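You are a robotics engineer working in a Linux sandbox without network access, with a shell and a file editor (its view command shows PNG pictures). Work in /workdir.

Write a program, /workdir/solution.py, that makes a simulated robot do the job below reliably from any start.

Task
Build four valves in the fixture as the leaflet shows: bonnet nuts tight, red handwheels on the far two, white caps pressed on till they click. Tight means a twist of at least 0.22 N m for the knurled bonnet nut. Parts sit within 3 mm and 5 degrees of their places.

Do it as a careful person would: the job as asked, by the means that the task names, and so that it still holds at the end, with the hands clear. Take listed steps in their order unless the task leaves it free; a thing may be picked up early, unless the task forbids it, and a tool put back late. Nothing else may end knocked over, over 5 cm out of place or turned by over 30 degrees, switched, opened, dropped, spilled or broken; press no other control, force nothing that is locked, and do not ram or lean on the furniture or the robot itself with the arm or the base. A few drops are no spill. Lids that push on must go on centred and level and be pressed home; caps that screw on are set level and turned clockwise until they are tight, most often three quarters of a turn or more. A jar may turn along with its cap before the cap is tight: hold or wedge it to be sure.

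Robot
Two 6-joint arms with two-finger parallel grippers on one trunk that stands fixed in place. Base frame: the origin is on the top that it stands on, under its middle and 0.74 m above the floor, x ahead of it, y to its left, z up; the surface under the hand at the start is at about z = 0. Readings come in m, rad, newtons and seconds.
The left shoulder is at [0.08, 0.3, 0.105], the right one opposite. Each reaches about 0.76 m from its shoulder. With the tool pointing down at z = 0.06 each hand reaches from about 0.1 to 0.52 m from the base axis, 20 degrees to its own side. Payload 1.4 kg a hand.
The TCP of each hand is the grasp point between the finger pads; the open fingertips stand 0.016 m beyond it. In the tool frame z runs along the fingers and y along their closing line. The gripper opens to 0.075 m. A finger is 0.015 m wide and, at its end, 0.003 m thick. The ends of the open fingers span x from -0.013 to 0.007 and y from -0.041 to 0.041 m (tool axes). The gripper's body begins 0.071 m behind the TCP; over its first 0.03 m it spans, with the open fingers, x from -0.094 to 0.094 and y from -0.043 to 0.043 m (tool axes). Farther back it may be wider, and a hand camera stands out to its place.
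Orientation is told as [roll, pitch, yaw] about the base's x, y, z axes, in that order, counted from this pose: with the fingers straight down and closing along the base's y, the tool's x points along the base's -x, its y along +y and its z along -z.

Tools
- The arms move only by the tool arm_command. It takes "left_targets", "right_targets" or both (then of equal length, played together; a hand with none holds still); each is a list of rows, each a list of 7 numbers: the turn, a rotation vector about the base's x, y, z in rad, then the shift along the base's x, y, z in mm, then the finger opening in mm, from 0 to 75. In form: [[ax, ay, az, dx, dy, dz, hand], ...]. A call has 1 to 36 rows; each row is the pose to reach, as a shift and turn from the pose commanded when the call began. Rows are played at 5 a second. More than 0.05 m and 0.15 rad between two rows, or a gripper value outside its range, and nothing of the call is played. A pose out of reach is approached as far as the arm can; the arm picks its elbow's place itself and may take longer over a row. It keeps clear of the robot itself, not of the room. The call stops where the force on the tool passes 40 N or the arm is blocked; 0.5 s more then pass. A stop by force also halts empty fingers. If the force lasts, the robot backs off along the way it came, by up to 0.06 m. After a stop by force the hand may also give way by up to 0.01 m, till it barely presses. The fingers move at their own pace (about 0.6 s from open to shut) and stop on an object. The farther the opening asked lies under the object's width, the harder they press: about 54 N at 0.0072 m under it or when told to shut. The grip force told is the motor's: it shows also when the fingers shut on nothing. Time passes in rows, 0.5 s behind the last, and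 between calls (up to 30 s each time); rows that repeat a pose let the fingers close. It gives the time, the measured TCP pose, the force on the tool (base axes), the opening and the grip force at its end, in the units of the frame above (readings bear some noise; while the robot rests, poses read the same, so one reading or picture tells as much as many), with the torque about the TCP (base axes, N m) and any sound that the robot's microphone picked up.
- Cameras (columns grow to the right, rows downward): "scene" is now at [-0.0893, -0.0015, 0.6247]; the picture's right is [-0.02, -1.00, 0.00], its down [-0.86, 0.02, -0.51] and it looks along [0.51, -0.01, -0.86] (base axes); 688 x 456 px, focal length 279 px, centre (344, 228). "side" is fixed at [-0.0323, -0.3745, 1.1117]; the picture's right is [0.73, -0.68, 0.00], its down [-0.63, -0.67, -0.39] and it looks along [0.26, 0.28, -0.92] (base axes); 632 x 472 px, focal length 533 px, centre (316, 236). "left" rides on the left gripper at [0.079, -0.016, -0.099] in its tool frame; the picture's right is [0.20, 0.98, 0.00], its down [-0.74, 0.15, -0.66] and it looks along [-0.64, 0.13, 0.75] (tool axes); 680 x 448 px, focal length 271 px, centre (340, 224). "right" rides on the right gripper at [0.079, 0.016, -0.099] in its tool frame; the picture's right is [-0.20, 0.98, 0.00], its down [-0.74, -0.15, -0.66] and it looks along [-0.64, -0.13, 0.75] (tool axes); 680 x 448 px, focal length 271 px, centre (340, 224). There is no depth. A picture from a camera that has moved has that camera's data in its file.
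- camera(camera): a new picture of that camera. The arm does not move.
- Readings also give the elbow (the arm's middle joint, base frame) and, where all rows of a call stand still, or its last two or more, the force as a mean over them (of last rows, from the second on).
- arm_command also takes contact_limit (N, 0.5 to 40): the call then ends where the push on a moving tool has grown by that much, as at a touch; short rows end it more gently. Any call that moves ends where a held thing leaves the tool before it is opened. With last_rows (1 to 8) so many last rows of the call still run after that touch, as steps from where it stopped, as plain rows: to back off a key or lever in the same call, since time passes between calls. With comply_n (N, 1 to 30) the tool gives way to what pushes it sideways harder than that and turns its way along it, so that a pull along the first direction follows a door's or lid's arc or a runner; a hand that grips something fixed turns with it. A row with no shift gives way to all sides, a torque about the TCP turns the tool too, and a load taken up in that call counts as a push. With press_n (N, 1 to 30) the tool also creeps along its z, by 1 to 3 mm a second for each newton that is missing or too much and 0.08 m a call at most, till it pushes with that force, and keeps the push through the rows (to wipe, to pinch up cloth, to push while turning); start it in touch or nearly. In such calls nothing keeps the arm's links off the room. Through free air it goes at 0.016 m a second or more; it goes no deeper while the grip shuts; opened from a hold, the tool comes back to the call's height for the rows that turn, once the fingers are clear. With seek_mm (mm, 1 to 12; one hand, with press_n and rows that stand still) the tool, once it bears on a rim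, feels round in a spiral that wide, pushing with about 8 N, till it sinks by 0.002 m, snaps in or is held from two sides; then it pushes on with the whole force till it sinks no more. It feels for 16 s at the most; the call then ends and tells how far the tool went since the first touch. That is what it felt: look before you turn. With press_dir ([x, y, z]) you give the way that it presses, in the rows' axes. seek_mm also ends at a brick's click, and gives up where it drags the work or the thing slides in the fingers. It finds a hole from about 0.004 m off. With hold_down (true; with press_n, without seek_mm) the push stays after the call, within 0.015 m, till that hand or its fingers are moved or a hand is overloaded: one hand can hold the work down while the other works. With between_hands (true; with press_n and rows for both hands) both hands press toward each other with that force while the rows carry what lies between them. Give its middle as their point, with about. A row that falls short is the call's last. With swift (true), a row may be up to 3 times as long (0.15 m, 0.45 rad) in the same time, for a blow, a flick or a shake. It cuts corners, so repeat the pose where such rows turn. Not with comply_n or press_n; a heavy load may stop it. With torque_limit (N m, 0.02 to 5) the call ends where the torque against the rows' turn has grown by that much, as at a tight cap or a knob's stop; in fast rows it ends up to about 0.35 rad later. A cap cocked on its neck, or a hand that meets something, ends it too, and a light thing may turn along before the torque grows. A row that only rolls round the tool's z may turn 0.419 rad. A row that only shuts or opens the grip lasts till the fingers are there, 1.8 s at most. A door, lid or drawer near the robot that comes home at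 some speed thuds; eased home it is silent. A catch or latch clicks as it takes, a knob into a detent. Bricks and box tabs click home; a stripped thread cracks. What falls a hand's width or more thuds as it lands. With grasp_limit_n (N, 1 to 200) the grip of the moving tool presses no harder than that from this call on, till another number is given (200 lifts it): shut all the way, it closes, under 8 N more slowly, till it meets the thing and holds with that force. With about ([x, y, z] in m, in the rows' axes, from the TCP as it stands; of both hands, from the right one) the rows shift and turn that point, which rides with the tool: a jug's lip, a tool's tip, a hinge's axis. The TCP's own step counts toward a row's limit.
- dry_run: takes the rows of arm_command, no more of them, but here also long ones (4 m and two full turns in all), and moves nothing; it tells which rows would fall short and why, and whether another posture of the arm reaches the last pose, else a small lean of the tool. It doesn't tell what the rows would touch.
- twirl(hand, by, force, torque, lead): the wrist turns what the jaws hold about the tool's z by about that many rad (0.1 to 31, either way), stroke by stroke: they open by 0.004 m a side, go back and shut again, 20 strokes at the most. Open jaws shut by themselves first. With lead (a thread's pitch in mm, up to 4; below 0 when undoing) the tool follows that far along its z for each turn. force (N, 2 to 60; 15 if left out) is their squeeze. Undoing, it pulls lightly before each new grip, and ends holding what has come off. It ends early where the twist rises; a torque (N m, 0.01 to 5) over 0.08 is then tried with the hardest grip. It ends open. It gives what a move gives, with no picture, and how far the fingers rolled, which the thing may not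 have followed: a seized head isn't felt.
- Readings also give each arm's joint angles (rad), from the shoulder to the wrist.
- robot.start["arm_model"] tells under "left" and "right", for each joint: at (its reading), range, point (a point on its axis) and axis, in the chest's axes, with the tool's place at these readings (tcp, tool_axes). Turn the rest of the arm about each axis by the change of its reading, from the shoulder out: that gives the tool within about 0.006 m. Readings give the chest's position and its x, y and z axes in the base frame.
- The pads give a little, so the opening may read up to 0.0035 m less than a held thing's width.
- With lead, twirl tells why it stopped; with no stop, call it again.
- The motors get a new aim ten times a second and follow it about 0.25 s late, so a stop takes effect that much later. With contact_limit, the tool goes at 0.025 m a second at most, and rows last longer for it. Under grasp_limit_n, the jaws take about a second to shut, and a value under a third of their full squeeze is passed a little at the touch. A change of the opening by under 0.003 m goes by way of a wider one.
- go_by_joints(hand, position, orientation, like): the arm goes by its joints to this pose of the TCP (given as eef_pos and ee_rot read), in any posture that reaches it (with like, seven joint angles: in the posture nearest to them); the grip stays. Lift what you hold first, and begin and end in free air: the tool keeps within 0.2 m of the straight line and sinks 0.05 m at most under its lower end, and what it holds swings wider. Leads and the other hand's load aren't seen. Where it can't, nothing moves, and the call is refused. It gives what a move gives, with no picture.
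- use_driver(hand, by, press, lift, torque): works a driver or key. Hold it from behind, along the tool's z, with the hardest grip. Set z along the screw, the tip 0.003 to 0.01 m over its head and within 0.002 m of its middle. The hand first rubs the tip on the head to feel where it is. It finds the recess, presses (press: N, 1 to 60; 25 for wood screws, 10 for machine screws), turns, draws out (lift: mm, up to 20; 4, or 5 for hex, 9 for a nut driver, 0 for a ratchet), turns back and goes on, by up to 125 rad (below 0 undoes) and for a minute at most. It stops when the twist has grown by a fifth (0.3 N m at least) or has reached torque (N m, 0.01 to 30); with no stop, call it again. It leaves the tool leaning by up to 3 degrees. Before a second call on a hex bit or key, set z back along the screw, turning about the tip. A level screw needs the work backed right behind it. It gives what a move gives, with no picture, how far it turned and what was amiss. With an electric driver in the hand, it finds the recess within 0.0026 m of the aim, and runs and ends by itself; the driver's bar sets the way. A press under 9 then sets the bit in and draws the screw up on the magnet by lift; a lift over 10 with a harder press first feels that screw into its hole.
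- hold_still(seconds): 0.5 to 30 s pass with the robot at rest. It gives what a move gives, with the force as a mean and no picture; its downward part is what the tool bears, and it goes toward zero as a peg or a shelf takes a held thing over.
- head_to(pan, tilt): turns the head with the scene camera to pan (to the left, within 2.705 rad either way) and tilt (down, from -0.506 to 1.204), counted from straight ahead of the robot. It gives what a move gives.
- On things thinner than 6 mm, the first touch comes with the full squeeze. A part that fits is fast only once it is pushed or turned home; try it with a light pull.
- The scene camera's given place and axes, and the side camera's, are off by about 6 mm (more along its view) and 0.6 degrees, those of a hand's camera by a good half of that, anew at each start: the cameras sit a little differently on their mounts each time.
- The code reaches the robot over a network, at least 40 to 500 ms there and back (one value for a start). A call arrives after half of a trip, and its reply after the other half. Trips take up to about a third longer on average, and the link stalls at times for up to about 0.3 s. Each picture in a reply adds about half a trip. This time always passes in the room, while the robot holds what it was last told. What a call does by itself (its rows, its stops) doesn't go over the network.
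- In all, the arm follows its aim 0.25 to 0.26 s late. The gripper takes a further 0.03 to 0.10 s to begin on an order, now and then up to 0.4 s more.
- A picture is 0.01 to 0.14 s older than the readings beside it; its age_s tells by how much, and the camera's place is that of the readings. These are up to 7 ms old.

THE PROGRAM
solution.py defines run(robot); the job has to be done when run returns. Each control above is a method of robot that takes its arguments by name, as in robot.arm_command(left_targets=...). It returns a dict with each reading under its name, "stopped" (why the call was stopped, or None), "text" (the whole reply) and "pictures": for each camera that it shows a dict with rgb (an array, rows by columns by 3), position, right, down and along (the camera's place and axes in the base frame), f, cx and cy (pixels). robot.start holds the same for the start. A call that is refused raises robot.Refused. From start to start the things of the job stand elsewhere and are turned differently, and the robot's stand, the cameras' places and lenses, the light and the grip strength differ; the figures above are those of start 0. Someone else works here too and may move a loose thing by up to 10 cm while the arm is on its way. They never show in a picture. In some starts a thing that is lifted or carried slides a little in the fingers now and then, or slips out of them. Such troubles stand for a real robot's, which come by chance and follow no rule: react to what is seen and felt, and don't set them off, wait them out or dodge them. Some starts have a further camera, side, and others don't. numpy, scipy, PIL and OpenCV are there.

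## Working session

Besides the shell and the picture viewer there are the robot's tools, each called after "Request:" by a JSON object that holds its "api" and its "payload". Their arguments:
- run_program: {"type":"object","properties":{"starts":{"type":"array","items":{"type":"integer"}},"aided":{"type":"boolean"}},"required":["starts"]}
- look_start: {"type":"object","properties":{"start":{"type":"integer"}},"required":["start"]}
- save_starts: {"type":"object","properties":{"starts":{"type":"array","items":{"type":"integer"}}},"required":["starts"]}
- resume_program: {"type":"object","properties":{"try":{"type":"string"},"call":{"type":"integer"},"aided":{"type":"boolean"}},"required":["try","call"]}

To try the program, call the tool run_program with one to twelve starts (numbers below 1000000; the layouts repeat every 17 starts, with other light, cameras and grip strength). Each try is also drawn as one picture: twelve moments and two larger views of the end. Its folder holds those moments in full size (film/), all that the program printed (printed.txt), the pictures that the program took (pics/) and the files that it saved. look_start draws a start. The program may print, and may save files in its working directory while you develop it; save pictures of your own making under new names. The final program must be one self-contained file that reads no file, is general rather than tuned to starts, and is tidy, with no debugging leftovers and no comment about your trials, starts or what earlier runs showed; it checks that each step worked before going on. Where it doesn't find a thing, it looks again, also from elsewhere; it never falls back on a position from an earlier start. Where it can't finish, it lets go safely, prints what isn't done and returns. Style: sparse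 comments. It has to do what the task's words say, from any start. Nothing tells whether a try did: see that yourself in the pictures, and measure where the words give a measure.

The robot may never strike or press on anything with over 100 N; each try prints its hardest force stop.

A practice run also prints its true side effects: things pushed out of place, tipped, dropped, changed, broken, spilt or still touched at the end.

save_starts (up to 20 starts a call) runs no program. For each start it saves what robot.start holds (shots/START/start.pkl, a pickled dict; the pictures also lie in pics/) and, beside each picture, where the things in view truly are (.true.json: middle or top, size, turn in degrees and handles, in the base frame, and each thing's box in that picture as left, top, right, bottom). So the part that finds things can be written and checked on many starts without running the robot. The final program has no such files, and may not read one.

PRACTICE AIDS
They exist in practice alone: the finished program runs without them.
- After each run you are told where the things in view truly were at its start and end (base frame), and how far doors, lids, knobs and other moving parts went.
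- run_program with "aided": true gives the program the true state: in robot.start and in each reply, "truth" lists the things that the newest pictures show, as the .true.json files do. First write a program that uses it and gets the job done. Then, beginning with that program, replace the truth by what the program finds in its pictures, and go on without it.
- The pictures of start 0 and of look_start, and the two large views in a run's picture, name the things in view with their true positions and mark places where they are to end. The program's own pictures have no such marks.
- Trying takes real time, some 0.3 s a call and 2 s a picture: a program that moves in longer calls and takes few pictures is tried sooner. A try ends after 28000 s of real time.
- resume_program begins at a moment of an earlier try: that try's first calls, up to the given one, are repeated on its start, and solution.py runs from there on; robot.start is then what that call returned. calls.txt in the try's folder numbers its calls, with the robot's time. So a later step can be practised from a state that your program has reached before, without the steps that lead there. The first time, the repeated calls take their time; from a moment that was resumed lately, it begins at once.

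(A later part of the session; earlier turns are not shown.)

```bash
cd /workdir; cat src/c_bench.py
```

```text
# ---------------------------------------------------------------- what stands on the bench

HUES = {"body": "grey", "spindle": "brass", "nut": "brass", "red wheel": "red", "blue wheel": "blue", "cap": "grey"}
NEAR = 0.0015  # metres a pixel, below which a part's edges can be fitted
YAWS = turn(np.radians(np.arange(0, 360, 15))[:, None] * UP)
RACK = np.array([[-0.102, -0.023, 0], [0.102, 0.023, 0.021]])
LEAFLET = np.array([[0, -0.215, 0], [0.12, 0.215, 0.31]])
PRINT = np.array([[0.004, -0.208, 0], [0.01, 0.208, 0.31]])
POST = np.array([[0.008, 0, 0], [-0.1, 0, 0.54]])
POST_FOOT = np.array([[-0.048, -0.048, 0], [0.048, 0.048, 0.05]])
ARM_FOOT = np.array([[-0.036, -0.102, 0], [0.036, 0.102, 0.015]])


class Thing:
    def __init__(self, kind, T, merit=0.0, eye=None):
        self.kind, self.shape, self.T, self.merit = kind, SHAPES[kind], T, merit
        self.eye = self.middle + UP if eye is None else eye
        self.origin, self.failures, self.fast, self.sure = T, 0, False, False

    @property
    def middle(self):
        return apply(self.T, self.shape.middle)

    @property
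    def upright(self):
        return tilt_of(self.T) < 0.35

    def hulls(self):
        return [apply(self.T, hull) for hull in self.shape.hulls]

    def check_side(self, view, free):
        """Takes that one of the look-alike poses which the picture speaks for; tells whether it is another than before."""
        k = (shown_face if self.shape.hollow else open_side)(view, self.shape, self.T, free)
        self.sure |= k is not None
        if self.shape.hollow and not self.sure:
            k = int(self.T[2, 2] < -0.9)
        if k:
            self.T = sharpen(view, self.shape, lookalikes(self.shape, self.T)[k], free)[0]
        return bool(k)


def ways_to_lie(shape, rarity):
    """Orientations of a part that stands (0), has fallen over (1) or leans on something (2), in groups of one kind."""
    leaning = [(tilt, side) for tilt in np.radians(np.arange(22, 180, 22))
               for side in np.arange(0, 6.2, 7 if shape.round else 0.4 / np.sin(tilt))]
    return [YAWS[:1 if shape.round and not tilt else None] @ tipped(tilt, side) for tilt, side in ([(0, 0)], shape.falls, leaning)[rarity]]


def outlines(mask, radius):
    return list(cv2.findContours(cv2.morphologyEx(mask, cv2.MORPH_OPEN, disc(radius)), cv2.RETR_EXTERNAL, cv2.CHAIN_APPROX_NONE)[0])


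class Blob:
    """A patch of one hue, cut out of a picture at a coarse scale."""

    def __init__(self, view, mask, free, pixel):
        x, y, w, h = cv2.boundingRect(mask)
        self.view, self.pixel, self.middle = view, pixel, np.array([x + w / 2, y + h / 2])
        self.scale, size = min(1, 60 / (w + h)), np.array([w, h]) + max(w, h) + 12
        self.origin = self.middle - size / 2
        warp = np.c_[np.eye(2), -self.origin] * self.scale
        self.mask, self.free = (cv2.warpAffine(m.astype(np.float32), warp, (size * self.scale).astype(int)) for m in (mask, free))
        self.centre = tuple(np.array(self.mask.shape) // 2)

    def overlaps(self, shape, T):
        """How well the part's outline matches the blob under each shift. In a near picture the blob may hold other parts too."""
        drawn = np.zeros(2 * np.array(self.mask.shape), np.float32)
        pixels = (self.view.project(apply(T, shape.points)) - self.origin) * self.scale * 2 + 0.5
        for hull in (np.clip(pixels, -999, 999) * 16).astype(np.int32).reshape(len(shape.hulls), -1, 2):
            cv2.fillConvexPoly(drawn, cv2.convexHull(hull), 1, shift=4)
        drawn = cv2.resize(drawn, self.mask.shape[::-1], interpolation=cv2.INTER_AREA)
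        wider = cv2.dilate(drawn, disc(1 + int(0.003 * self.scale / self.pixel)))
        inside, near, seen = (cv2.filter2D(image, -1, kernel, borderType=cv2.BORDER_CONSTANT)
                              for image, kernel in ((self.mask, drawn), (self.mask, wider), (self.free, drawn)))
        stray, share = (self.mask.sum() - near) * (0.2 if self.pixel < NEAR else 1), seen / (drawn.sum() + 1)
        return np.where(share > 0.5, inside / (seen + near - inside + stray + 1) * np.abs(share) ** 0.3, 0)

    def match(self, shape, R, level):
        """Rests a part on a level under the blob; gives the overlap of the two outlines and the pose."""
        height = level + (R @ shape.middle)[2] - (shape.points @ R[2]).min()
        _, overlap, _, best = cv2.minMaxLoc(self.overlaps(shape, shape.resting(R, self.view.on_level(self.middle, height), level)))
        shift = np.subtract(best, self.centre[::-1]) / self.scale
        return overlap, shape.resting(R, self.view.on_level(self.middle + shift, height), level)


def refit(view, shape, T, spread, free, axes=np.eye(3)):
    """Fits a part's edges near a pose, with the spread of turns and shifts given in the axes. Gives the pose, the share
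    of its edges that fit, and the weight of that evidence."""
    frame, camera = pose(axes), view.T
    T, view.T = inv(frame) @ T, inv(frame) @ camera
    pixel = np.linalg.norm(T[:3, 3] - view.T[:3, 3]) / view.f
    shifts = grid(2, min(1, 1.2 * pixel / max(spread[3:])), np.diag(spread[3:])[np.argsort(spread[3:])[1:]])
    start, _ = best_shift(view, shape.edges, T, shifts, free)
    T, share, count = fit_edges(view, shape.edges, T, spread, free, start, apply(T, UP * shape.grip), (3, 2, 1.5, 1.5))
    view.T = camera
    return frame @ T, share * min(1, count / 20), count * (1 - 0.55 / max(share, 0.1))


def lookalikes(shape, T):
    """Poses that an outline hardly tells apart: a flat part either way up, a standing body by quarter turns."""
    if shape.hollow:
        return [T, T @ pose(rot_y(np.pi), 2 * shape.middle)]
    return [T] if shape.round or T[2, 2] < 0.93 else [T @ pose(R) for R in YAWS[::6]]


def open_side(view, shape, T, free):
    """The quarter turns that bring a standing body's side without a pipe to where the picture shows none; None if in doubt."""
    sides, signs = lookalikes(shape, T), []
    if len(sides) < 4 or np.linalg.norm((T - view.T)[:3, 3]) / view.f > NEAR:
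        return None
    for side in sides:
        others = [apply(other, PIPE.points) for other in sides if other is not side]
        drawn, clear = view.cover([apply(side, PIPE.points)]), free & view.without(others + [apply(T, np.vstack(shape.hulls[8:]))], 2)
        share = fit_edges(view, PIPE.edges, side, [0.002, 0.002, 0.02, 0.0005, 0.0005, 0.0005], clear, reaches=(2, 1.5))[1]
        area = (drawn & clear).sum() + 1
        metal = (drawn & clear & view.colours["pale"]).sum() / area
        signs.append(min(1, 6 * area / (drawn.sum() + 99)) * (np.sqrt(metal * share) - 0.35))
    return np.argmin(signs) if np.ptp(sorted(signs)[:2]) > 0.12 else None


def shown_face(view, shape, T, free):
    """0 if a flat part shows the face, hollow or closed, that its pose turns to the camera, 1 if the other; None if in doubt."""
    sight = apply(inv(T), view.T[:3, 3]) - shape.middle
    if abs(unit(sight)[2]) < 0.35 or np.linalg.norm(sight) / view.f > NEAR:
        return None
    face, *radii = shape.hollow
    expected = (face > shape.middle[2]) == (sight[2] > 0)
    rings = [view.project(apply(T, shape.circle(np.eye(3), r, face if expected else shape.top - face, 0, 24)[:, :3])) for r in radii]
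    seen = np.all([sample(free, ring, cv2.INTER_NEAREST) for ring in rings], 0)
    if seen.sum() < 10:
        return None
    inner, outer = (sample(view.soft, ring[seen]).mean(1) + 5 for ring in rings)
    return int((np.percentile(inner / outer, 25) < 0.81) != expected)


def sharpen(view, shape, T, free, play=0.003, lean=0.007):
    """Refines the pose of a resting part; it may be turned a little, or lean in the rack."""
    turns = []
    if not shape.round or abs(T[2, 2]) < 0.85:
        turns = np.outer([-0.1, 0.1], UP)
    elif shape is SHAPES["spindle"] and tilt_of(T) > 0.08 - 25 * T[2, 3]:
        turns, lean = grid(0.14, 0.14), 0.05
    guesses = [(T, 0)] + [(moved(T, np.r_[vector, 0, 0, 0], T[:3, 3]), 3) for vector in turns]
    spread = [lean, lean, 0.07, play, play, 0.001 + 0.03 * lean]
    fits = [(refit(view, shape, guess, spread, free), doubt) for guess, doubt in guesses]
    return max(fits, key=lambda fit: fit[0][2] - fit[1])[0][:2]


def identify(blob, kinds, level, free, thorough):
    """The part that explains a blob best, or None."""
    view, pixel, best = blob.view, blob.pixel, (0.0, None)
    for rarity, good_enough in enumerate((1.23, 0.97, 0)[:2 + thorough]):
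        tried = []
        for kind in kinds:
            for group in ways_to_lie(SHAPES[kind], rarity):
                matches = [(*blob.match(SHAPES[kind], R, level(kind)), kind) for R in group]
                tried += [match for k, match in enumerate(matches) if matches[k - 1][0] <= match[0] >= matches[k + 1 - len(group)][0]]
        tried.sort(key=lambda match: -match[0])
        for overlap, T, kind in tried[:2 + 5 * rarity]:
            if overlap > max(0.5, tried[0][0] - 0.12):
                shape, share = SHAPES[kind], 0.55
                if pixel < NEAR:
                    guesses = lookalikes(shape, T) if shape.hollow and not rarity else [T]
                    T, share = max((sharpen(view, shape, guess, free, 0.0015 + pixel, (0.007, 0.02, 0.12)[rarity]) for guess in guesses),
                                   key=lambda fit: fit[1])
                    overlap = blob.overlaps(shape, T)[blob.centre]
                score = 0.75 * (overlap + share) - (0.02 + 40 * pixel) * rarity
                dbg("cand", rarity, kind, np.degrees(tilt_of(T)), overlap, share) if VERBOSE else 0  # DEV
                if score > best[0] and overlap + share > 1.13 + 0.05 * rarity:
                    best = score, Thing(kind, T, score - 250 * pixel, view.T[:3, 3])
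        if best[0] > good_enough:
            break
    if best[1]:
        best[1].check_side(view, free)
    return best[1]


def box_distance(points, box):
    beyond = np.maximum(box[0] - points, points - box[1])
    return np.linalg.norm(np.maximum(beyond, 0), axis=-1) + np.minimum(beyond.max(-1), 0)


def rod_distance(points, a, b):
    along = np.clip(((points - a) * (b - a)).sum(-1) / ((b - a) ** 2).sum(-1), 0, 1)
    return np.linalg.norm(points - a - along[..., None] * (b - a), axis=-1)


def arm_rods(joints):
    """An arm's links as (end, end, radius), from its joint places."""
    foot = joints[..., 0, :] * [1, 1, 0]
    links = ((1, 2, 0.042), (2, 3, 0.045), (3, 4, 0.045), (4, 6, 0.09))
    return [(foot, joints[..., 0, :], 0.043)] + [(joints[..., i, :], joints[..., j, :], radius) for i, j, radius in links]


class Bench:
    def __init__(self, fixture):
        self.fixture = fixture
        self.leaflet = self.rack = None
        self.loose, self.built, self.arms = [], [[] for _ in NESTS], []

    def stand(self):
        """Where the robot's base frame lies in the bench's."""
        return pose(p=np.mean([arm.foot() for arm in self.arms], 0) - [BASES["left"][0], 0, 0])

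    def boxes(self):
        blocks = np.array([BLOCKS[:, 0].min(0), BLOCKS[:, 1].max(0)])
        boxes = {"plate": (self.fixture, PLATE), "lugs": (self.fixture, LUGS), "blocks": (self.fixture, blocks),
                 "leaflet": (self.leaflet, LEAFLET), "print": (self.leaflet, PRINT), "rack": (self.rack, RACK),
                 "post": (self.stand(), POST_FOOT), **{arm.side: (pose(p=arm.foot()), ARM_FOOT) for arm in self.arms}}
        return {name: (T, box) for name, (T, box) in boxes.items() if T is not None}

    def hulls(self, names, margin=0.004):
        return [apply(T, corners(box + [[-margin], [margin]])) for name, (T, box) in self.boxes().items() if name in names]

    def post(self):
        return *apply(self.stand(), POST), 0.028

    def mounted(self):
        return [thing for stack in self.built for thing in stack]

    def level(self, place, kind):
        """The height of what a part would stand on here; a spindle sinks into the rack."""
        in_rack = (0.005, 0.002) if kind == "spindle" else (0.02, -0.006)
        for T, box, height, margin in ((self.rack, RACK, *in_rack), (self.fixture, PLATE, PLATE_TOP, -0.006)):
            if T is not None and box_distance(apply(inv(T), place)[:2], box[:, :2]) < margin:
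                return height
        return 0.0

    def grounded(self, view, thing):
        """An upright part's pose, moved along the line of sight toward the table if it is only a little off it."""
        sight = unit(view.T[:3, 3] - apply(thing.T, UP * thing.shape.grip))
        height = apply(thing.T, UP * thing.shape.foot)[2] * (thing.upright and not self.level(thing.middle, thing.kind))
        return pose(p=-1.15 * sight * height * np.exp(-(height / 0.0018) ** 2)) @ thing.T

    def distance(self, points, ignore=()):
        """Distance of points from everything on the bench but the table and the robot, up to 0.1 m."""
        nearest = np.full(points.shape[:-1], 0.1)
        for T, box in self.boxes().values():
            nearest = np.minimum(nearest, box_distance(apply(inv(T), points), box))
        for thing in self.loose + self.mounted():
            near = np.abs(points - thing.middle).max(-1) < 0.11
            if thing not in ignore and near.any():
                nearest[near] = np.minimum(nearest[near], thing.shape.distance(apply(inv(thing.T), points[near])))
        return nearest

    def robot_hulls(self, view):
        ball = unit(grid(1, 1, np.eye(3)))
        rods = [rod for arm in self.arms for rod in arm_rods(arm.joint_places(arm.q))]
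        rods = [(a, b, r) for a, b, r in rods if rod_distance(view.T[:3, 3], a, b) > r + 0.05] + [self.post()]
        loads = [hull for arm in self.arms for hull in arm.load_hulls()]
        return [np.vstack([a + ball * r, b + ball * r]) for a, b, r in rods] + loads

    def note_leaflet(self, view):
        white = view.colours["white"] & view.without(self.robot_hulls(view))
        for contour in sorted(cv2.findContours(white, cv2.RETR_EXTERNAL, cv2.CHAIN_APPROX_SIMPLE)[0], key=cv2.contourArea)[:-4:-1]:
            ring = view.on_level(cv2.approxPolyDP(cv2.convexHull(contour), 4, True)[:, 0], 0)
            edges = [(a, b) for a, b in zip(ring, np.roll(ring, 1, 0)) if 0.36 < abs(a[1] - b[1]) < gap(a, b) < 0.5]
            if edges:
                a, b = sorted(min(edges, key=lambda e: e[0][0] + e[1][0]), key=lambda p: p[1])
                if 0.3 < a[0] < 0.9:
                    self.leaflet = pose(rot_z(np.arctan2(a[0] - b[0], b[1] - a[1])) @ rot_y(0.55), (a + b) / 2 - [0.008, 0, 0])
                    return

    def note_rack(self, view):
        masks = view.colours
        clear = view.without(self.hulls(self.boxes(), 0) + self.robot_hulls(view))
        clear &= 1 - cv2.morphologyEx(1 - masks["mat"], cv2.MORPH_OPEN, disc(20))
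        rack, score = find_pattern(view, clear * (masks["slate"] + masks["grey"] - masks["white"]), RACK[None], 12)
        self.rack = rack if score > 0.55 else None

    def note(self, view, around=None):
        """Brings the list of loose parts up to date with a picture; gives the parts that it shows."""
        masks = dict(view.colours)
        built = [hull for thing in self.mounted() for hull in thing.hulls()]
        clear = view.without(self.hulls(["print"], 0) + self.robot_hulls(view) + built, 2)
        low = view.T[2, 3] < 0.4
        fittings = [apply(self.fixture, corners(box + [[-0.002], [0.002]])) for box in (*BLOCKS, LABEL)]
        plate = view.cover([apply(self.fixture, corners(PLATE)[1::2])]) * low
        bare = clear & view.without(fittings, 2) & (plate | view.without(self.hulls(set(self.boxes()) - {"rack"}), 1))
        masks["grey"] = masks["pale"] & (1 - view.plain(masks["grey"]) * low)
        for thing in list(self.loose):
            drawn = view.cover(thing.hulls())
            close = np.linalg.norm(thing.middle - view.T[:3, 3]) < 0.4
            if close and sample(clear, view.project(thing.shape.points), cv2.INTER_NEAREST).mean() > 0.7:
                if (drawn & clear & masks[HUES[thing.kind]]).sum() < 0.1 * (drawn & clear).sum():
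                    self.loose.remove(thing)
        seen = [thing for hue in ("brass", "red", "blue", "grey")
                for thing in self.parts_in(view, hue, masks, bare if hue == "grey" else clear, around)]
        return [self.merge(thing, around is not None) for thing in seen]

    def parts_in(self, view, hue, masks, free, around):
        mask = cv2.morphologyEx(masks[hue] & free, cv2.MORPH_CLOSE, disc(5 if hue == "brass" else 1)) & (1 - masks["mat"] | masks["dark"] | masks["pale"])
        contours = outlines(cv2.morphologyEx(mask, cv2.MORPH_CLOSE, disc(1)), 1)
        whole = len(contours)
        for k, contour in enumerate(contours):
            place = view.on_level((contour.min(0) + contour.max(0))[0] / 2, 0.02)
            distance = np.linalg.norm(place - view.T[:3, 3])
            rays = unit(view.on_level(contour[::2, 0], 0.02) - view.T[:3, 3])
            size, pixel = np.linalg.norm(np.ptp(rays, axis=0)) * distance, distance / view.f
            kinds = [kind for kind, shape in SHAPES.items()
                     if HUES[kind] == hue and 0.4 < size / np.linalg.norm(np.ptp(shape.points, axis=0)) < 1.4 + 0.6 * (pixel < NEAR)]
            if (not kinds or rays[:, 2].mean() > -0.35 or min(gap(place, base) for base in BASES.values()) > 0.75
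                    or place[0] < -0.1 or (around is not None and gap(place, around) > 0.13)):
                continue
            patch = cv2.drawContours(np.zeros_like(mask), [contour], 0, 1, -1) & free
            area = patch.sum()
            if area * pixel ** 2 < 0.00008 or (hue == "grey" and (patch & masks["white"]).sum() < (0.03 if "body" in kinds else 0.15) * area):
                continue
            sought = around is not None and gap(place, around) < 0.05 and pixel < 0.001
            thing = identify(Blob(view, patch, free, pixel), kinds, lambda kind: self.level(place, kind), free, sought)
            if thing and (k < whole or thing.merit > 0.85):
                ring = (cv2.dilate(patch, disc(7)) - cv2.dilate(patch, disc(2))) & free
                off_the_mat = (ring & masks["mat"]).sum() < 0.2 * ring.sum() and not self.level(place, thing.kind)
                thing.merit -= 0.5 * off_the_mat * (not sought)
                yield thing
                free = free & view.without(thing.hulls(), 2)
                contours += outlines(patch & free, 3) * int(pixel < NEAR)

    def merge(self, new, fresh):
        """Two sightings are of one part if the line of sight of the poorer passes through the better."""
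        for old in sorted(self.loose, key=lambda old: gap(old.middle, new.middle)):
            poorer, better = sorted((old, new), key=lambda thing: thing.merit)
            radius = max(old.shape.radius, new.shape.radius)
            in_line = rod_distance(better.middle, poorer.eye, poorer.middle) < 0.008 + radius and poorer.merit < 0.85
            neighbours = old.kind == new.kind and gap(old.eye, new.eye) == 0
            if HUES[old.kind] == HUES[new.kind] and not neighbours and gap(old.middle, new.middle) < (0.04 if in_line else 0.008) + radius:
                fragment = new.shape.radius < old.shape.radius / 2
                if new.merit > old.merit - 0.25 * fresh + 0.6 * fragment:
                    if old.kind == new.kind and old.sure > new.sure:
                        axis = 2 * new.shape.round
                        new.T = next((T for T in lookalikes(new.shape, new.T) if T[:, axis] @ old.T[:, axis] > 0.8), new.T)
                    old.kind, old.shape, old.T, old.merit, old.eye = new.kind, new.shape, new.T, new.merit, new.eye
                    old.sure |= new.sure
                return old
        self.loose.append(new)
        return new
```

```bash
cd /workdir; cat src/d_arm.py src/e_survey.py
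```

```text
# ---------------------------------------------------------------- one arm

STIFFNESS = np.array([80, 80, 80, 10, 10, 10])
ERROR_MEAN = np.array([0, -0.015, 0] + [0] * 9)
ERROR_SPREAD = np.array([0.008, 0.01, 0.02, 0.015, 0.015, 0.008] + [0.01] * 3 + [0.06] * 3)


class Trouble(Exception):
    """A step went wrong and has to be tried afresh."""


class NoWay(Trouble):
    """The arm cannot get there, and has not moved."""


def sag(q):
    return np.sin(q @ np.array([[0, 0, 0], [1, 1, 0], [0, 1, 0], [0, 1, 0], [0, 0, 1], [0, 0, 0]])) @ \
        np.array([[0, 0.006, 0, 0, 0, 0], [0, 0, 0, -0.01, 0, 0], [0, 0, 0, 0, -0.008, 0]])


class Arm:
    """Poses are true ones, in the bench's frame. The arm's errors (base pose, joint zeros) are learnt from pictures
    of the fixture."""

    def __init__(self, robot, side):
        self.robot, self.side, self.outward = robot, side, 1 if side == "left" else -1
        self.bench = self.held = None
        self.clicked, self.barred = False, []
        self.read(robot.start)
        self.aim, self.opening = self.reading, min(self.width, 0.075)
        self.mount = self.told_mount = inv(self.reading) @ View(robot.start["pictures"][side]).T
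        self.sightings, self.drift = [], np.eye(4)
        self.use_errors(ERROR_MEAN)
        self.rest = np.array([1.65 * self.outward, 0.2, -0.15, -0.15, 0, 0])

    def read(self, reply):
        self.reply = reply
        for sound in re.findall("snap|click|pop", str(reply.get("heard"))):
            self.clicked = sound != "pop"
        self.reading = pose(Rotation.from_euler("xyz", reply[self.side + "_ee_rot"]).as_matrix() @ DOWN, reply[self.side + "_eef_pos"])
        self.q, self.width = inverse(self.side, self.reading), reply[self.side + "_gripper_width"]

    def use_errors(self, errors):
        self.errors, self.base = errors, moved(np.eye(4), errors[:6], BASES[self.side] * [1, 1, 0] + [0.25, 0, 0])

    def true_poses(self, postures):
        postures = np.asarray(postures)
        T, joints = chain(self.side, postures + self.errors[6:] + sag(postures))
        return self.drift @ self.base @ T, apply(self.drift @ self.base, joints)

    @property
    def T(self):
        return self.true_poses([self.q])[0][0]

    @property
    def other(self):
        return next(arm for arm in self.bench.arms if arm is not self)

    def joint_places(self, q):
        return self.true_poses([q])[1][0]

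    def foot(self):
        return apply(self.base, BASES[self.side]) * [1, 1, 0]

    def load_hulls(self):
        return [apply(self.T, hull) for hull in self.held.hulls()] if self.held else []

    def posture(self, T):
        q = inverse(self.side, inv(self.drift @ self.base) @ np.asarray(T)) - self.errors[6:]
        return q - sag(q - sag(q))

    def learn(self, camera):
        self.sightings.append((self.q, camera @ inv(self.mount)))
        postures, seen = (np.array(column) for column in zip(*self.sightings))

        def misfit(errors):
            self.use_errors(errors)
            T = self.true_poses(postures)[0]
            return np.r_[turn_of(T[:, :3, :3] @ seen[:, :3, :3].transpose(0, 2, 1)).ravel() / 0.004,
                         (T - seen)[:, :3, 3].ravel() / 0.001, (errors - ERROR_MEAN) / ERROR_SPREAD]

        self.drift = np.eye(4)
        self.use_errors(least_squares(misfit, self.errors, x_scale=ERROR_SPREAD, loss="soft_l1", f_scale=2, max_nfev=20).x)

    # ---- seeing

    def look(self):
        """A picture from the hand's camera, taken once the arm has come to rest."""
        for _ in range(4):
            view = View(self.robot.camera(camera=self.side)["pictures"][self.side])
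            reading = view.T @ inv(self.told_mount)
            if np.linalg.norm((reading - self.reading)[:3, 3]) < 0.0009:
                break
            self.reading, self.q = reading, inverse(self.side, reading)
        view.T = self.mount
        view.free = view.without(hand_hulls(self.width), 2)
        view.T = self.T @ self.mount
        return view

    def fit_mount(self):
        """Finds where the camera sits on the hand from the outline of the open fingers."""
        view = View(self.robot.camera(camera=self.side)["pictures"][self.side])
        view.T = np.eye(4)
        rows = open_finger_edges(self.width)
        shifts = grid(1, 0.2, np.diag([0.005, 0.005, 0.014]))
        start, _ = best_shift(view, lambda eye: rows, inv(self.mount), shifts, view.free)
        T, share, _ = fit_edges(view, lambda eye: rows, inv(self.mount), [0.004] * 3 + [0.002, 0.002, 0.005], view.free,
                                start, np.zeros(3))
        return share, inv(T)

    def sight_fixture(self, view, rough=False):
        """The camera's true pose as the fixture's blocks show it, or None."""
        hulls = [hull for thing in self.bench.mounted() + self.bench.loose for hull in thing.hulls()]
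        free = view.without(hulls + self.load_hulls())
        tries = [(np.zeros(3), 0.008)] * (not rough) + [(np.zeros(3), 0.04)] + [(0.06 * s * d, 0.04) for d in np.eye(3) for s in (1, -1)]
        best = (None, 0.5, 0)
        for lean, reach in tries:
            guess = moved(self.bench.fixture, np.r_[lean, 0, 0, 0], view.T[:3, 3])
            start, _ = best_shift(view, block_edges, guess, grid(reach, 0.002), free)
            fit = fit_edges(view, block_edges, self.bench.fixture, np.repeat([0.1, 0.03] if rough else [0.01, 0.003], 3), free,
                            start, self.T[:3, 3], (10, 8, 6) * rough + (4, 3, 2, 1.5, 1.5))
            if fit[1] > best[1] and fit[2] > 35:
                best = fit
            if best[1] > 0.68:
                break
        return None if best[0] is None else self.bench.fixture @ inv(best[0]) @ view.T

    def look_at_fixture(self):
        """A picture whose pose, like the arm's from now on, is set right by the fixture if it shows."""
        view = self.look()
        camera = self.sight_fixture(view)
        dbg("sight", None if camera is None else (apply(camera @ inv(view.T), self.T[:3, 3]) - self.T[:3, 3]) * 1000)  # DEV
        if camera is not None:
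            self.drift, view.T = camera @ inv(view.T) @ self.drift, camera
        return view

    # ---- moving

    def rows(self, path):
        turns, shifts = turn_of(path[:, :3, :3] @ self.aim[:3, :3].T), path[:, :3, 3] - self.aim[:3, 3]
        return np.c_[turns, shifts * 1000, np.full(len(path), self.opening * 1000)]

    def rehearse(self, postures):
        """How many of the postures the robot would get through, as it keeps clear of itself."""
        rows = self.rows(chain(self.side, postures)[0])
        for last, row in zip(rows, rows[1:]):
            axis = unit(row[:3])
            row[:3] += 2 * np.pi * axis * np.round((last - row)[:3] @ axis / (2 * np.pi))
        short = re.search(r"short: row (\d+)", self.robot.dry_run(**{self.side + "_targets": rows.tolist()})["text"])
        return int(short[1]) - 1 if short else len(rows)

    def play(self, postures, opening=None, **options):
        """Sends one row per posture; tells whether all of them ran."""
        self.opening = self.opening if opening is None else min(opening, 0.075)
        path, last = [], self.aim
        for T in chain(self.side, np.asarray(postures))[0]:
            steps = max(np.linalg.norm(T[:3, 3] - last[:3, 3]) / 0.048, np.linalg.norm(turn_of(T[:3, :3] @ last[:3, :3].T)) / 0.145)
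            path += between(last, T, int(steps) + 1)
            last = T
        for k in range(0, len(path), 36):
            rows = self.rows(np.array(path[k:k + 36])).tolist()
            self.read(self.robot.arm_command(**{self.side + "_targets": rows}, **options))
            stopped = self.reply["stopped"] or "out of reach" in self.reply["text"]
            self.aim = self.reading if stopped else path[k:k + 36][-1]
            if self.held and (self.width < 0.002 or "left the tool" in str(stopped)):
                kind, self.held = self.held.kind, None
                raise Trouble(f"the {kind} slipped out of the fingers")
            if stopped:
                return False
        return True

    def aimed(self):
        return self.true_poses([inverse(self.side, self.aim)])[0][0]

    def follow(self, path, opening=None, **options):
        postures = self.posture(path)
        if slack(postures).min() < -0.01:
            raise Trouble("the way is out of reach")
        return self.play(postures, opening, **options)

    def line(self, T, step=0.01, opening=None, **options):
        start = self.aimed()
        return self.follow(between(start, T, int(np.linalg.norm(T[:3, 3] - start[:3, 3]) / step) + 1), opening, **options)

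    def grip(self, opening, **options):
        return self.play([inverse(self.side, self.aim)], opening, **options)

    def settle(self, T, tolerance, point=(0, 0, 0), tries=6):
        """Nudges the command until a point of the tool is where the pose has it, for the joints stick and give."""
        for k in range(tries):
            miss = apply(T, point) - apply(self.T, point)
            if np.linalg.norm(miss * [1, 1, 0.6]) < tolerance:
                return True
            self.follow([pose(p=miss * 0.85) @ self.aimed()])
        return False

    def room(self, postures, width, ignore=()):
        """For each posture the hand's distance from things and from the table, and the arm's from the rest of the robot."""
        T, joints = self.true_poses(postures)
        balls = hand_balls(width, self.mount[:, 3])
        if self.held and not ignore:
            balls = np.vstack([np.pad(apply(self.held.T, self.held.shape.points[::5]), ((0, 0), (0, 1))), balls])
        points, radii = placed(T, balls[:, :3]), balls[:, 3]
        nearest = self.bench.distance(points, ignore) - radii
        for a, b, radius in arm_rods(self.other.joint_places(self.other.rest)) + arm_rods(joints[:, None])[:2] + [self.bench.post()]:
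            nearest = np.minimum(nearest, 3 * (rod_distance(points, a, b) - radius - radii))
        return nearest.min(1), (points[..., 2] - radii).min(1), self.apart(postures, width)

    def apart(self, postures, width):
        """The distance of the hand and the forearm from the rest of the robot, about as its own guard reckons it."""
        T, joints = chain(self.side, np.asarray(postures))
        balls = hand_balls(width, self.mount[:, 3])
        balls = balls[balls[:, 2] < -0.01]
        limb = np.hstack([placed(T, balls[:, :3]), np.linspace(joints[:, 2], joints[:, 3], 5, axis=1)])
        rods = arm_rods(chain(self.other.side, self.other.rest[None])[1]) + arm_rods(joints[:, None])[:1] + [(*POST, 0.028)]
        rods += [(base - [0, 0.07, 0.07], base + [0, 0.07, -0.07], 0.035) for base in BASES.values()]
        return np.min([(rod_distance(limb, a, b) - radius - np.r_[balls[:, 3], [0.06] * 5]).min(1) for a, b, radius in rods], 0)

    def raised(self, q, height, leeway=0.12):
        """A posture near q with the hand at that height: the tool leans, and draws in, as far as needed."""
        T = self.true_poses([q])[0][0]
        if T[2, 3] >= height:
            return q
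        outward, across = rot_z(q[0]).T[:2]
        tries = np.array(sorted(itertools.product(np.arange(0, 0.7, 0.03), np.arange(0, leeway + 0.001, 0.015)),
                                key=lambda t: t[0] + 14 * t[1]))
        postures = self.posture(poses(turn(-tries[:, :1] * across) @ T[:3, :3], [*T[:2, 3], height] - tries[:, 1:] * outward))
        good = slack(postures) > 0.015
        return postures[good.argmax()] if good.any() else q

    def ways(self, start, goal):
        for height in (0.09, 0.12, 0.15, 0.18, 0.21)[bool(self.held):]:
            a, b = self.raised(start, height), self.raised(goal, height)
            yield [start, a, b, goal]
        for shoulder in (0.1, 0.45):
            c, d = (np.array([q[0], shoulder, -0.15 - shoulder, -0.1, 0, q[5]]) for q in (a, b))
            yield from ([start, a, (c + d) / 2, b, goal], [start, a, c, d, b, goal], [start, a, c * 0.7, d * 0.7, b, goal])
        low = [self.raised(q, 0.09) for q in (start, goal)]
        for k, change in enumerate(np.random.default_rng(0).normal(0, [0.3, 0.2, 0.2, 0.1, 0.1, 0.7], (60, 2, 6))):
            yield [start, low[0], *np.clip([a, b] + change * (1 + k % 3) / 2, LOW + 0.05, HIGH - 0.05), low[1], goal]

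    def clear_ways(self, goal, width):
        """Ways over and around things to a posture, in fine steps: those with room to spare, then the narrow ones."""
        narrow = []
        for way in self.ways(inverse(self.side, self.aim), goal):
            fine = np.vstack([np.linspace(p, q, 2 + int(np.abs(p - q).max() / 0.03)) for p, q in zip(way, way[1:])])
            room = (np.transpose(self.room(fine, width)) * [1, 1, 0.6]).min(1)
            T = chain(self.side, fine)[0]
            ends = [room[k] + 0.25 * np.linalg.norm(T[:, :3, 3] - T[k, :3, 3], axis=1) - 0.004 for k in (0, -1)]
            spare = (room - np.minimum(np.minimum(*ends), 0.018)).min()
            if spare >= 0:
                yield fine
            elif room.min() > min(room[0] - 0.002, room[-1] - 0.002, 0.005):
                narrow.append((spare, fine))
        yield from (fine for _, fine in sorted(narrow, key=lambda way: -way[0]))

    def paced(self, fine):
        T = chain(self.side, fine)[0]
        shifts = np.linalg.norm(np.diff(T[:, :3, 3], axis=0), axis=1)
        turns = np.linalg.norm(turn_of(T[1:, :3, :3] @ T[:-1, :3, :3].transpose(0, 2, 1)), axis=1)
        stride = 0.018 if self.held else 0.04
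        rows = np.r_[0, np.cumsum(np.max([shifts / stride, turns / 0.14, np.abs(np.diff(fine, axis=0)).max(1) / 0.2], 0) + 1e-9)]
        ticks = np.r_[np.arange(0.5, rows[-1] - 1.3, 1), np.maximum(rows[-1] - [1.0, 0.45, 0.12, 0], 0)]
        return np.transpose([np.interp(ticks, rows, angles) for angles in fine.T])

    def travel(self, goal, opening=None, then=None):
        """Goes to a posture, provided that the arm can also go on from there to the next one."""
        if slack(goal) < -0.01:
            raise NoWay("the place is out of reach")
        onward = np.linspace(goal, goal if then is None else then, 4)
        for fine in itertools.islice(self.clear_ways(goal, max(self.width, opening or 0)), 10):
            way = self.paced(fine)
            trial = np.vstack([way[::1 + len(way) // 32], onward])
            count = self.rehearse(trial) if self.room(trial, self.width)[2].min() < 0.085 else len(trial)
            if count == len(trial):
                if not self.play(way, opening):
                    raise Trouble("the arm was stopped on its way")
                return
            if count >= len(trial) - 6:
                break
        self.barred.append(onward[-1])
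        raise NoWay("no clear way")

    def above(self, tool, height):
        """The pose that much higher; where the robot's own body is close, it is reached along the fingers."""
        upward, backward = lifted(tool, height), tool @ pose(p=UP * height / min(tool[2, 2], -0.5))
        apart = self.apart(self.posture([upward, backward]), self.width)
        return backward if apart[0] + 0.002 < min(apart[1], 0.035) else upward

    def hover(self, tool, height, opening=None, leeway=0.12, back=0.0):
        """Goes to a height over a tool pose, or over a point so far behind it."""
        behind = tool @ pose(p=-UP * back)
        low, high = self.posture([tool, lifted(self.above(behind, 0.05), -0.05)])
        if slack(low) < 0:
            raise NoWay("the place is out of reach")
        self.travel(self.raised(high if slack(high) > 0.02 else low, height, leeway), opening, low)

    def rise(self, height):
        below = self.posture(lifted(self.above(self.aimed(), height), -height))
        goal = self.true_poses([self.raised(below, self.T[2, 3] + height)])[0][0]
        if not (self.line(goal, 0.012) or self.line(goal, 0.006)):
            raise Trouble("the hand is caught")

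    def yielding(self, point):
        """How far the joints, and a point of the tool with them, give for each newton that pushes the point up."""
        places = placed(self.true_poses(self.q + np.eye(7, 6) * 1e-5)[0], point[None])[:, 0]
        levers = (places[:6] - places[6]) / 1e-5
        return levers[:, 2] / STIFFNESS, levers[:, 2] / STIFFNESS @ levers

    def parked(self):
        return np.abs(self.q - self.rest).max() < 0.1

    def park(self):
        if not self.parked():
            self.travel(self.rest)


# ---------------------------------------------------------------- first look round


def blocks_in_view(arm, T):
    """For tool poses, how many of the fixture's blocks the hand's camera sees beside the fingers."""
    cameras = T @ arm.mount
    local = np.einsum("nji,nbj->nbi", cameras[:, :3, :3], apply(arm.bench.fixture, BLOCKS.mean(1)) - cameras[:, None, :3, 3])
    u, v = np.abs(local[..., 0] / local[..., 2]), local[..., 1] / local[..., 2]
    return ((local[..., 2] > 0) & (u < 1.15) & (v > -0.76) & (v < np.minimum(u - 0.35, 0.3))).sum(1)


def lookout(bearing, reach=0.0, roll=0.0):
    """A posture with the hand high over the bench."""
    return np.array([bearing, reach - 0.2, 0.32 - 1.3 * reach, -0.2, 0, roll])


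def head_view(robot, pan, tilt):
    robot.head_to(pan=float(pan), tilt=tilt)
    return View(robot.camera(camera="scene")["pictures"]["scene"])


def open_bench(robot, arms):
    """Swings both arms aside, high over the parts, and finds the fixture and the leaflet with the head's camera."""
    for arm in arms:
        up, high, aside = arm.raised(arm.q, 0.15), lookout(arm.q[0]), lookout(arm.rest[0] / 2)
        arm.play(np.vstack([np.linspace(arm.q, up, 3)[1:], np.linspace(up, high, 7)[1:]]), 0.075)
        fits = [arm.fit_mount()]
        for q in (aside, arm.rest):
            arm.play(np.linspace(arm.q, q, 8)[1:])
            if max(fit[0] for fit in fits) < 0.85:
                fits.append(arm.fit_mount())
        arm.mount = max(fits, key=lambda fit: fit[0])[1]
    for pan in (0, 0.6, -0.6):
        view = head_view(robot, pan, 0.95)
        fixture, score = find_pattern(view, np.log(view.soft.min(2) + 15), BLOCKS, 5)
        if score > 0.5:
            break
    else:
        raise Trouble("the fixture is not in sight")
    view = head_view(robot, np.arctan2(fixture[1, 3], fixture[0, 3] + 0.3), 0.85)
    start, _ = best_shift(view, block_edges, fixture, grid(0.012, 0.002), view.free)
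    bench = Bench(fit_edges(view, block_edges, start, [1e-5, 1e-5, 0.03, 0.01, 0.01, 1e-6], view.free, reaches=(1.5, 1.5))[0])
    bench.arms = arms
    for arm in arms:
        arm.bench = bench
    bench.note_leaflet(view)
    bench.note_rack(view)
    bench.note(view)
    return bench


def look_round(robot, bench):
    for pan in (-0.6, 0.6, 0):
        bench.note(head_view(robot, pan, 1.15))


def visit(arm, q, opening=None):
    """Goes to a posture for a look, if there is room; tells whether it did."""
    if np.min(arm.room([q], arm.width)) > 0.025:
        with contextlib.suppress(NoWay):
            arm.travel(q, opening)
            return True
    return False


def calibrate(arm):
    """Shows the fixture to the hand's camera in postures that differ as much as may be, and learns the arm's errors."""
    low, high = [-2, -0.3, -0.9, -0.5, -0.3, -1.7], [2, 0.8, 0.5, -0.1, 0.3, 1.7]
    postures = np.random.default_rng(1).uniform(low, high, (6000, 6))
    T = arm.true_poses(postures)[0]
    distance = gap((T @ arm.mount)[:, :3, 3], arm.bench.fixture[:3, 3])
    good = (T[:, 2, 3] > 0.125) & (T[:, 2, 3] < 0.21) & (T[:, 2, 2] < -0.9) & (T[:, 0, 3] > 0.12)
    good &= blocks_in_view(arm, T) >= 11
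    postures = postures[good][np.argsort(distance[good])[:150]]
    postures = postures[np.min(arm.room(postures, 0.075), 0) > 0.045]
    chosen = [postures[0]]
    while len(chosen) < 10:
        apart = np.linalg.norm((postures[:, None] - np.array(chosen)) * [2, 1, 1, 2, 2, 1], axis=2).min(1)
        chosen.append(postures[apart.argmax()])
    for q in sorted(chosen[:6], key=lambda q: -arm.outward * (q[0] + q[5])) + chosen[6:]:
        if len(arm.sightings) == 6:
            break
        camera = arm.sight_fixture(arm.look(), rough=True) if visit(arm, q, 0.01) else None
        if camera is not None:
            arm.learn(camera)
    if len(arm.sightings) < 3:
        raise Trouble(f"the {arm.side} hand's camera does not find the fixture")


def sweep(arm, reach=0.0, roll=1.3):
    """Looks over one arm's side of the bench with its hand's camera."""
    for bearing in np.linspace(-1.25, 1.7, 7):
        if visit(arm, lookout(arm.outward * bearing, reach, -arm.outward * roll), 0.01):
            arm.bench.note(arm.look())
    arm.park()


def look_near(arm, place):
    """Looks at a place from high up and from two sides."""
    base = BASES[arm.side]
    bearing = np.clip(heading(place - base) * arm.outward, -1.25, 2) * arm.outward
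    for roll in (1.3, -1.3):
        if visit(arm, lookout(bearing, np.clip(4 * (gap(place, base) - 0.28), 0, 0.8), roll)):
            arm.bench.note(arm.look())
```

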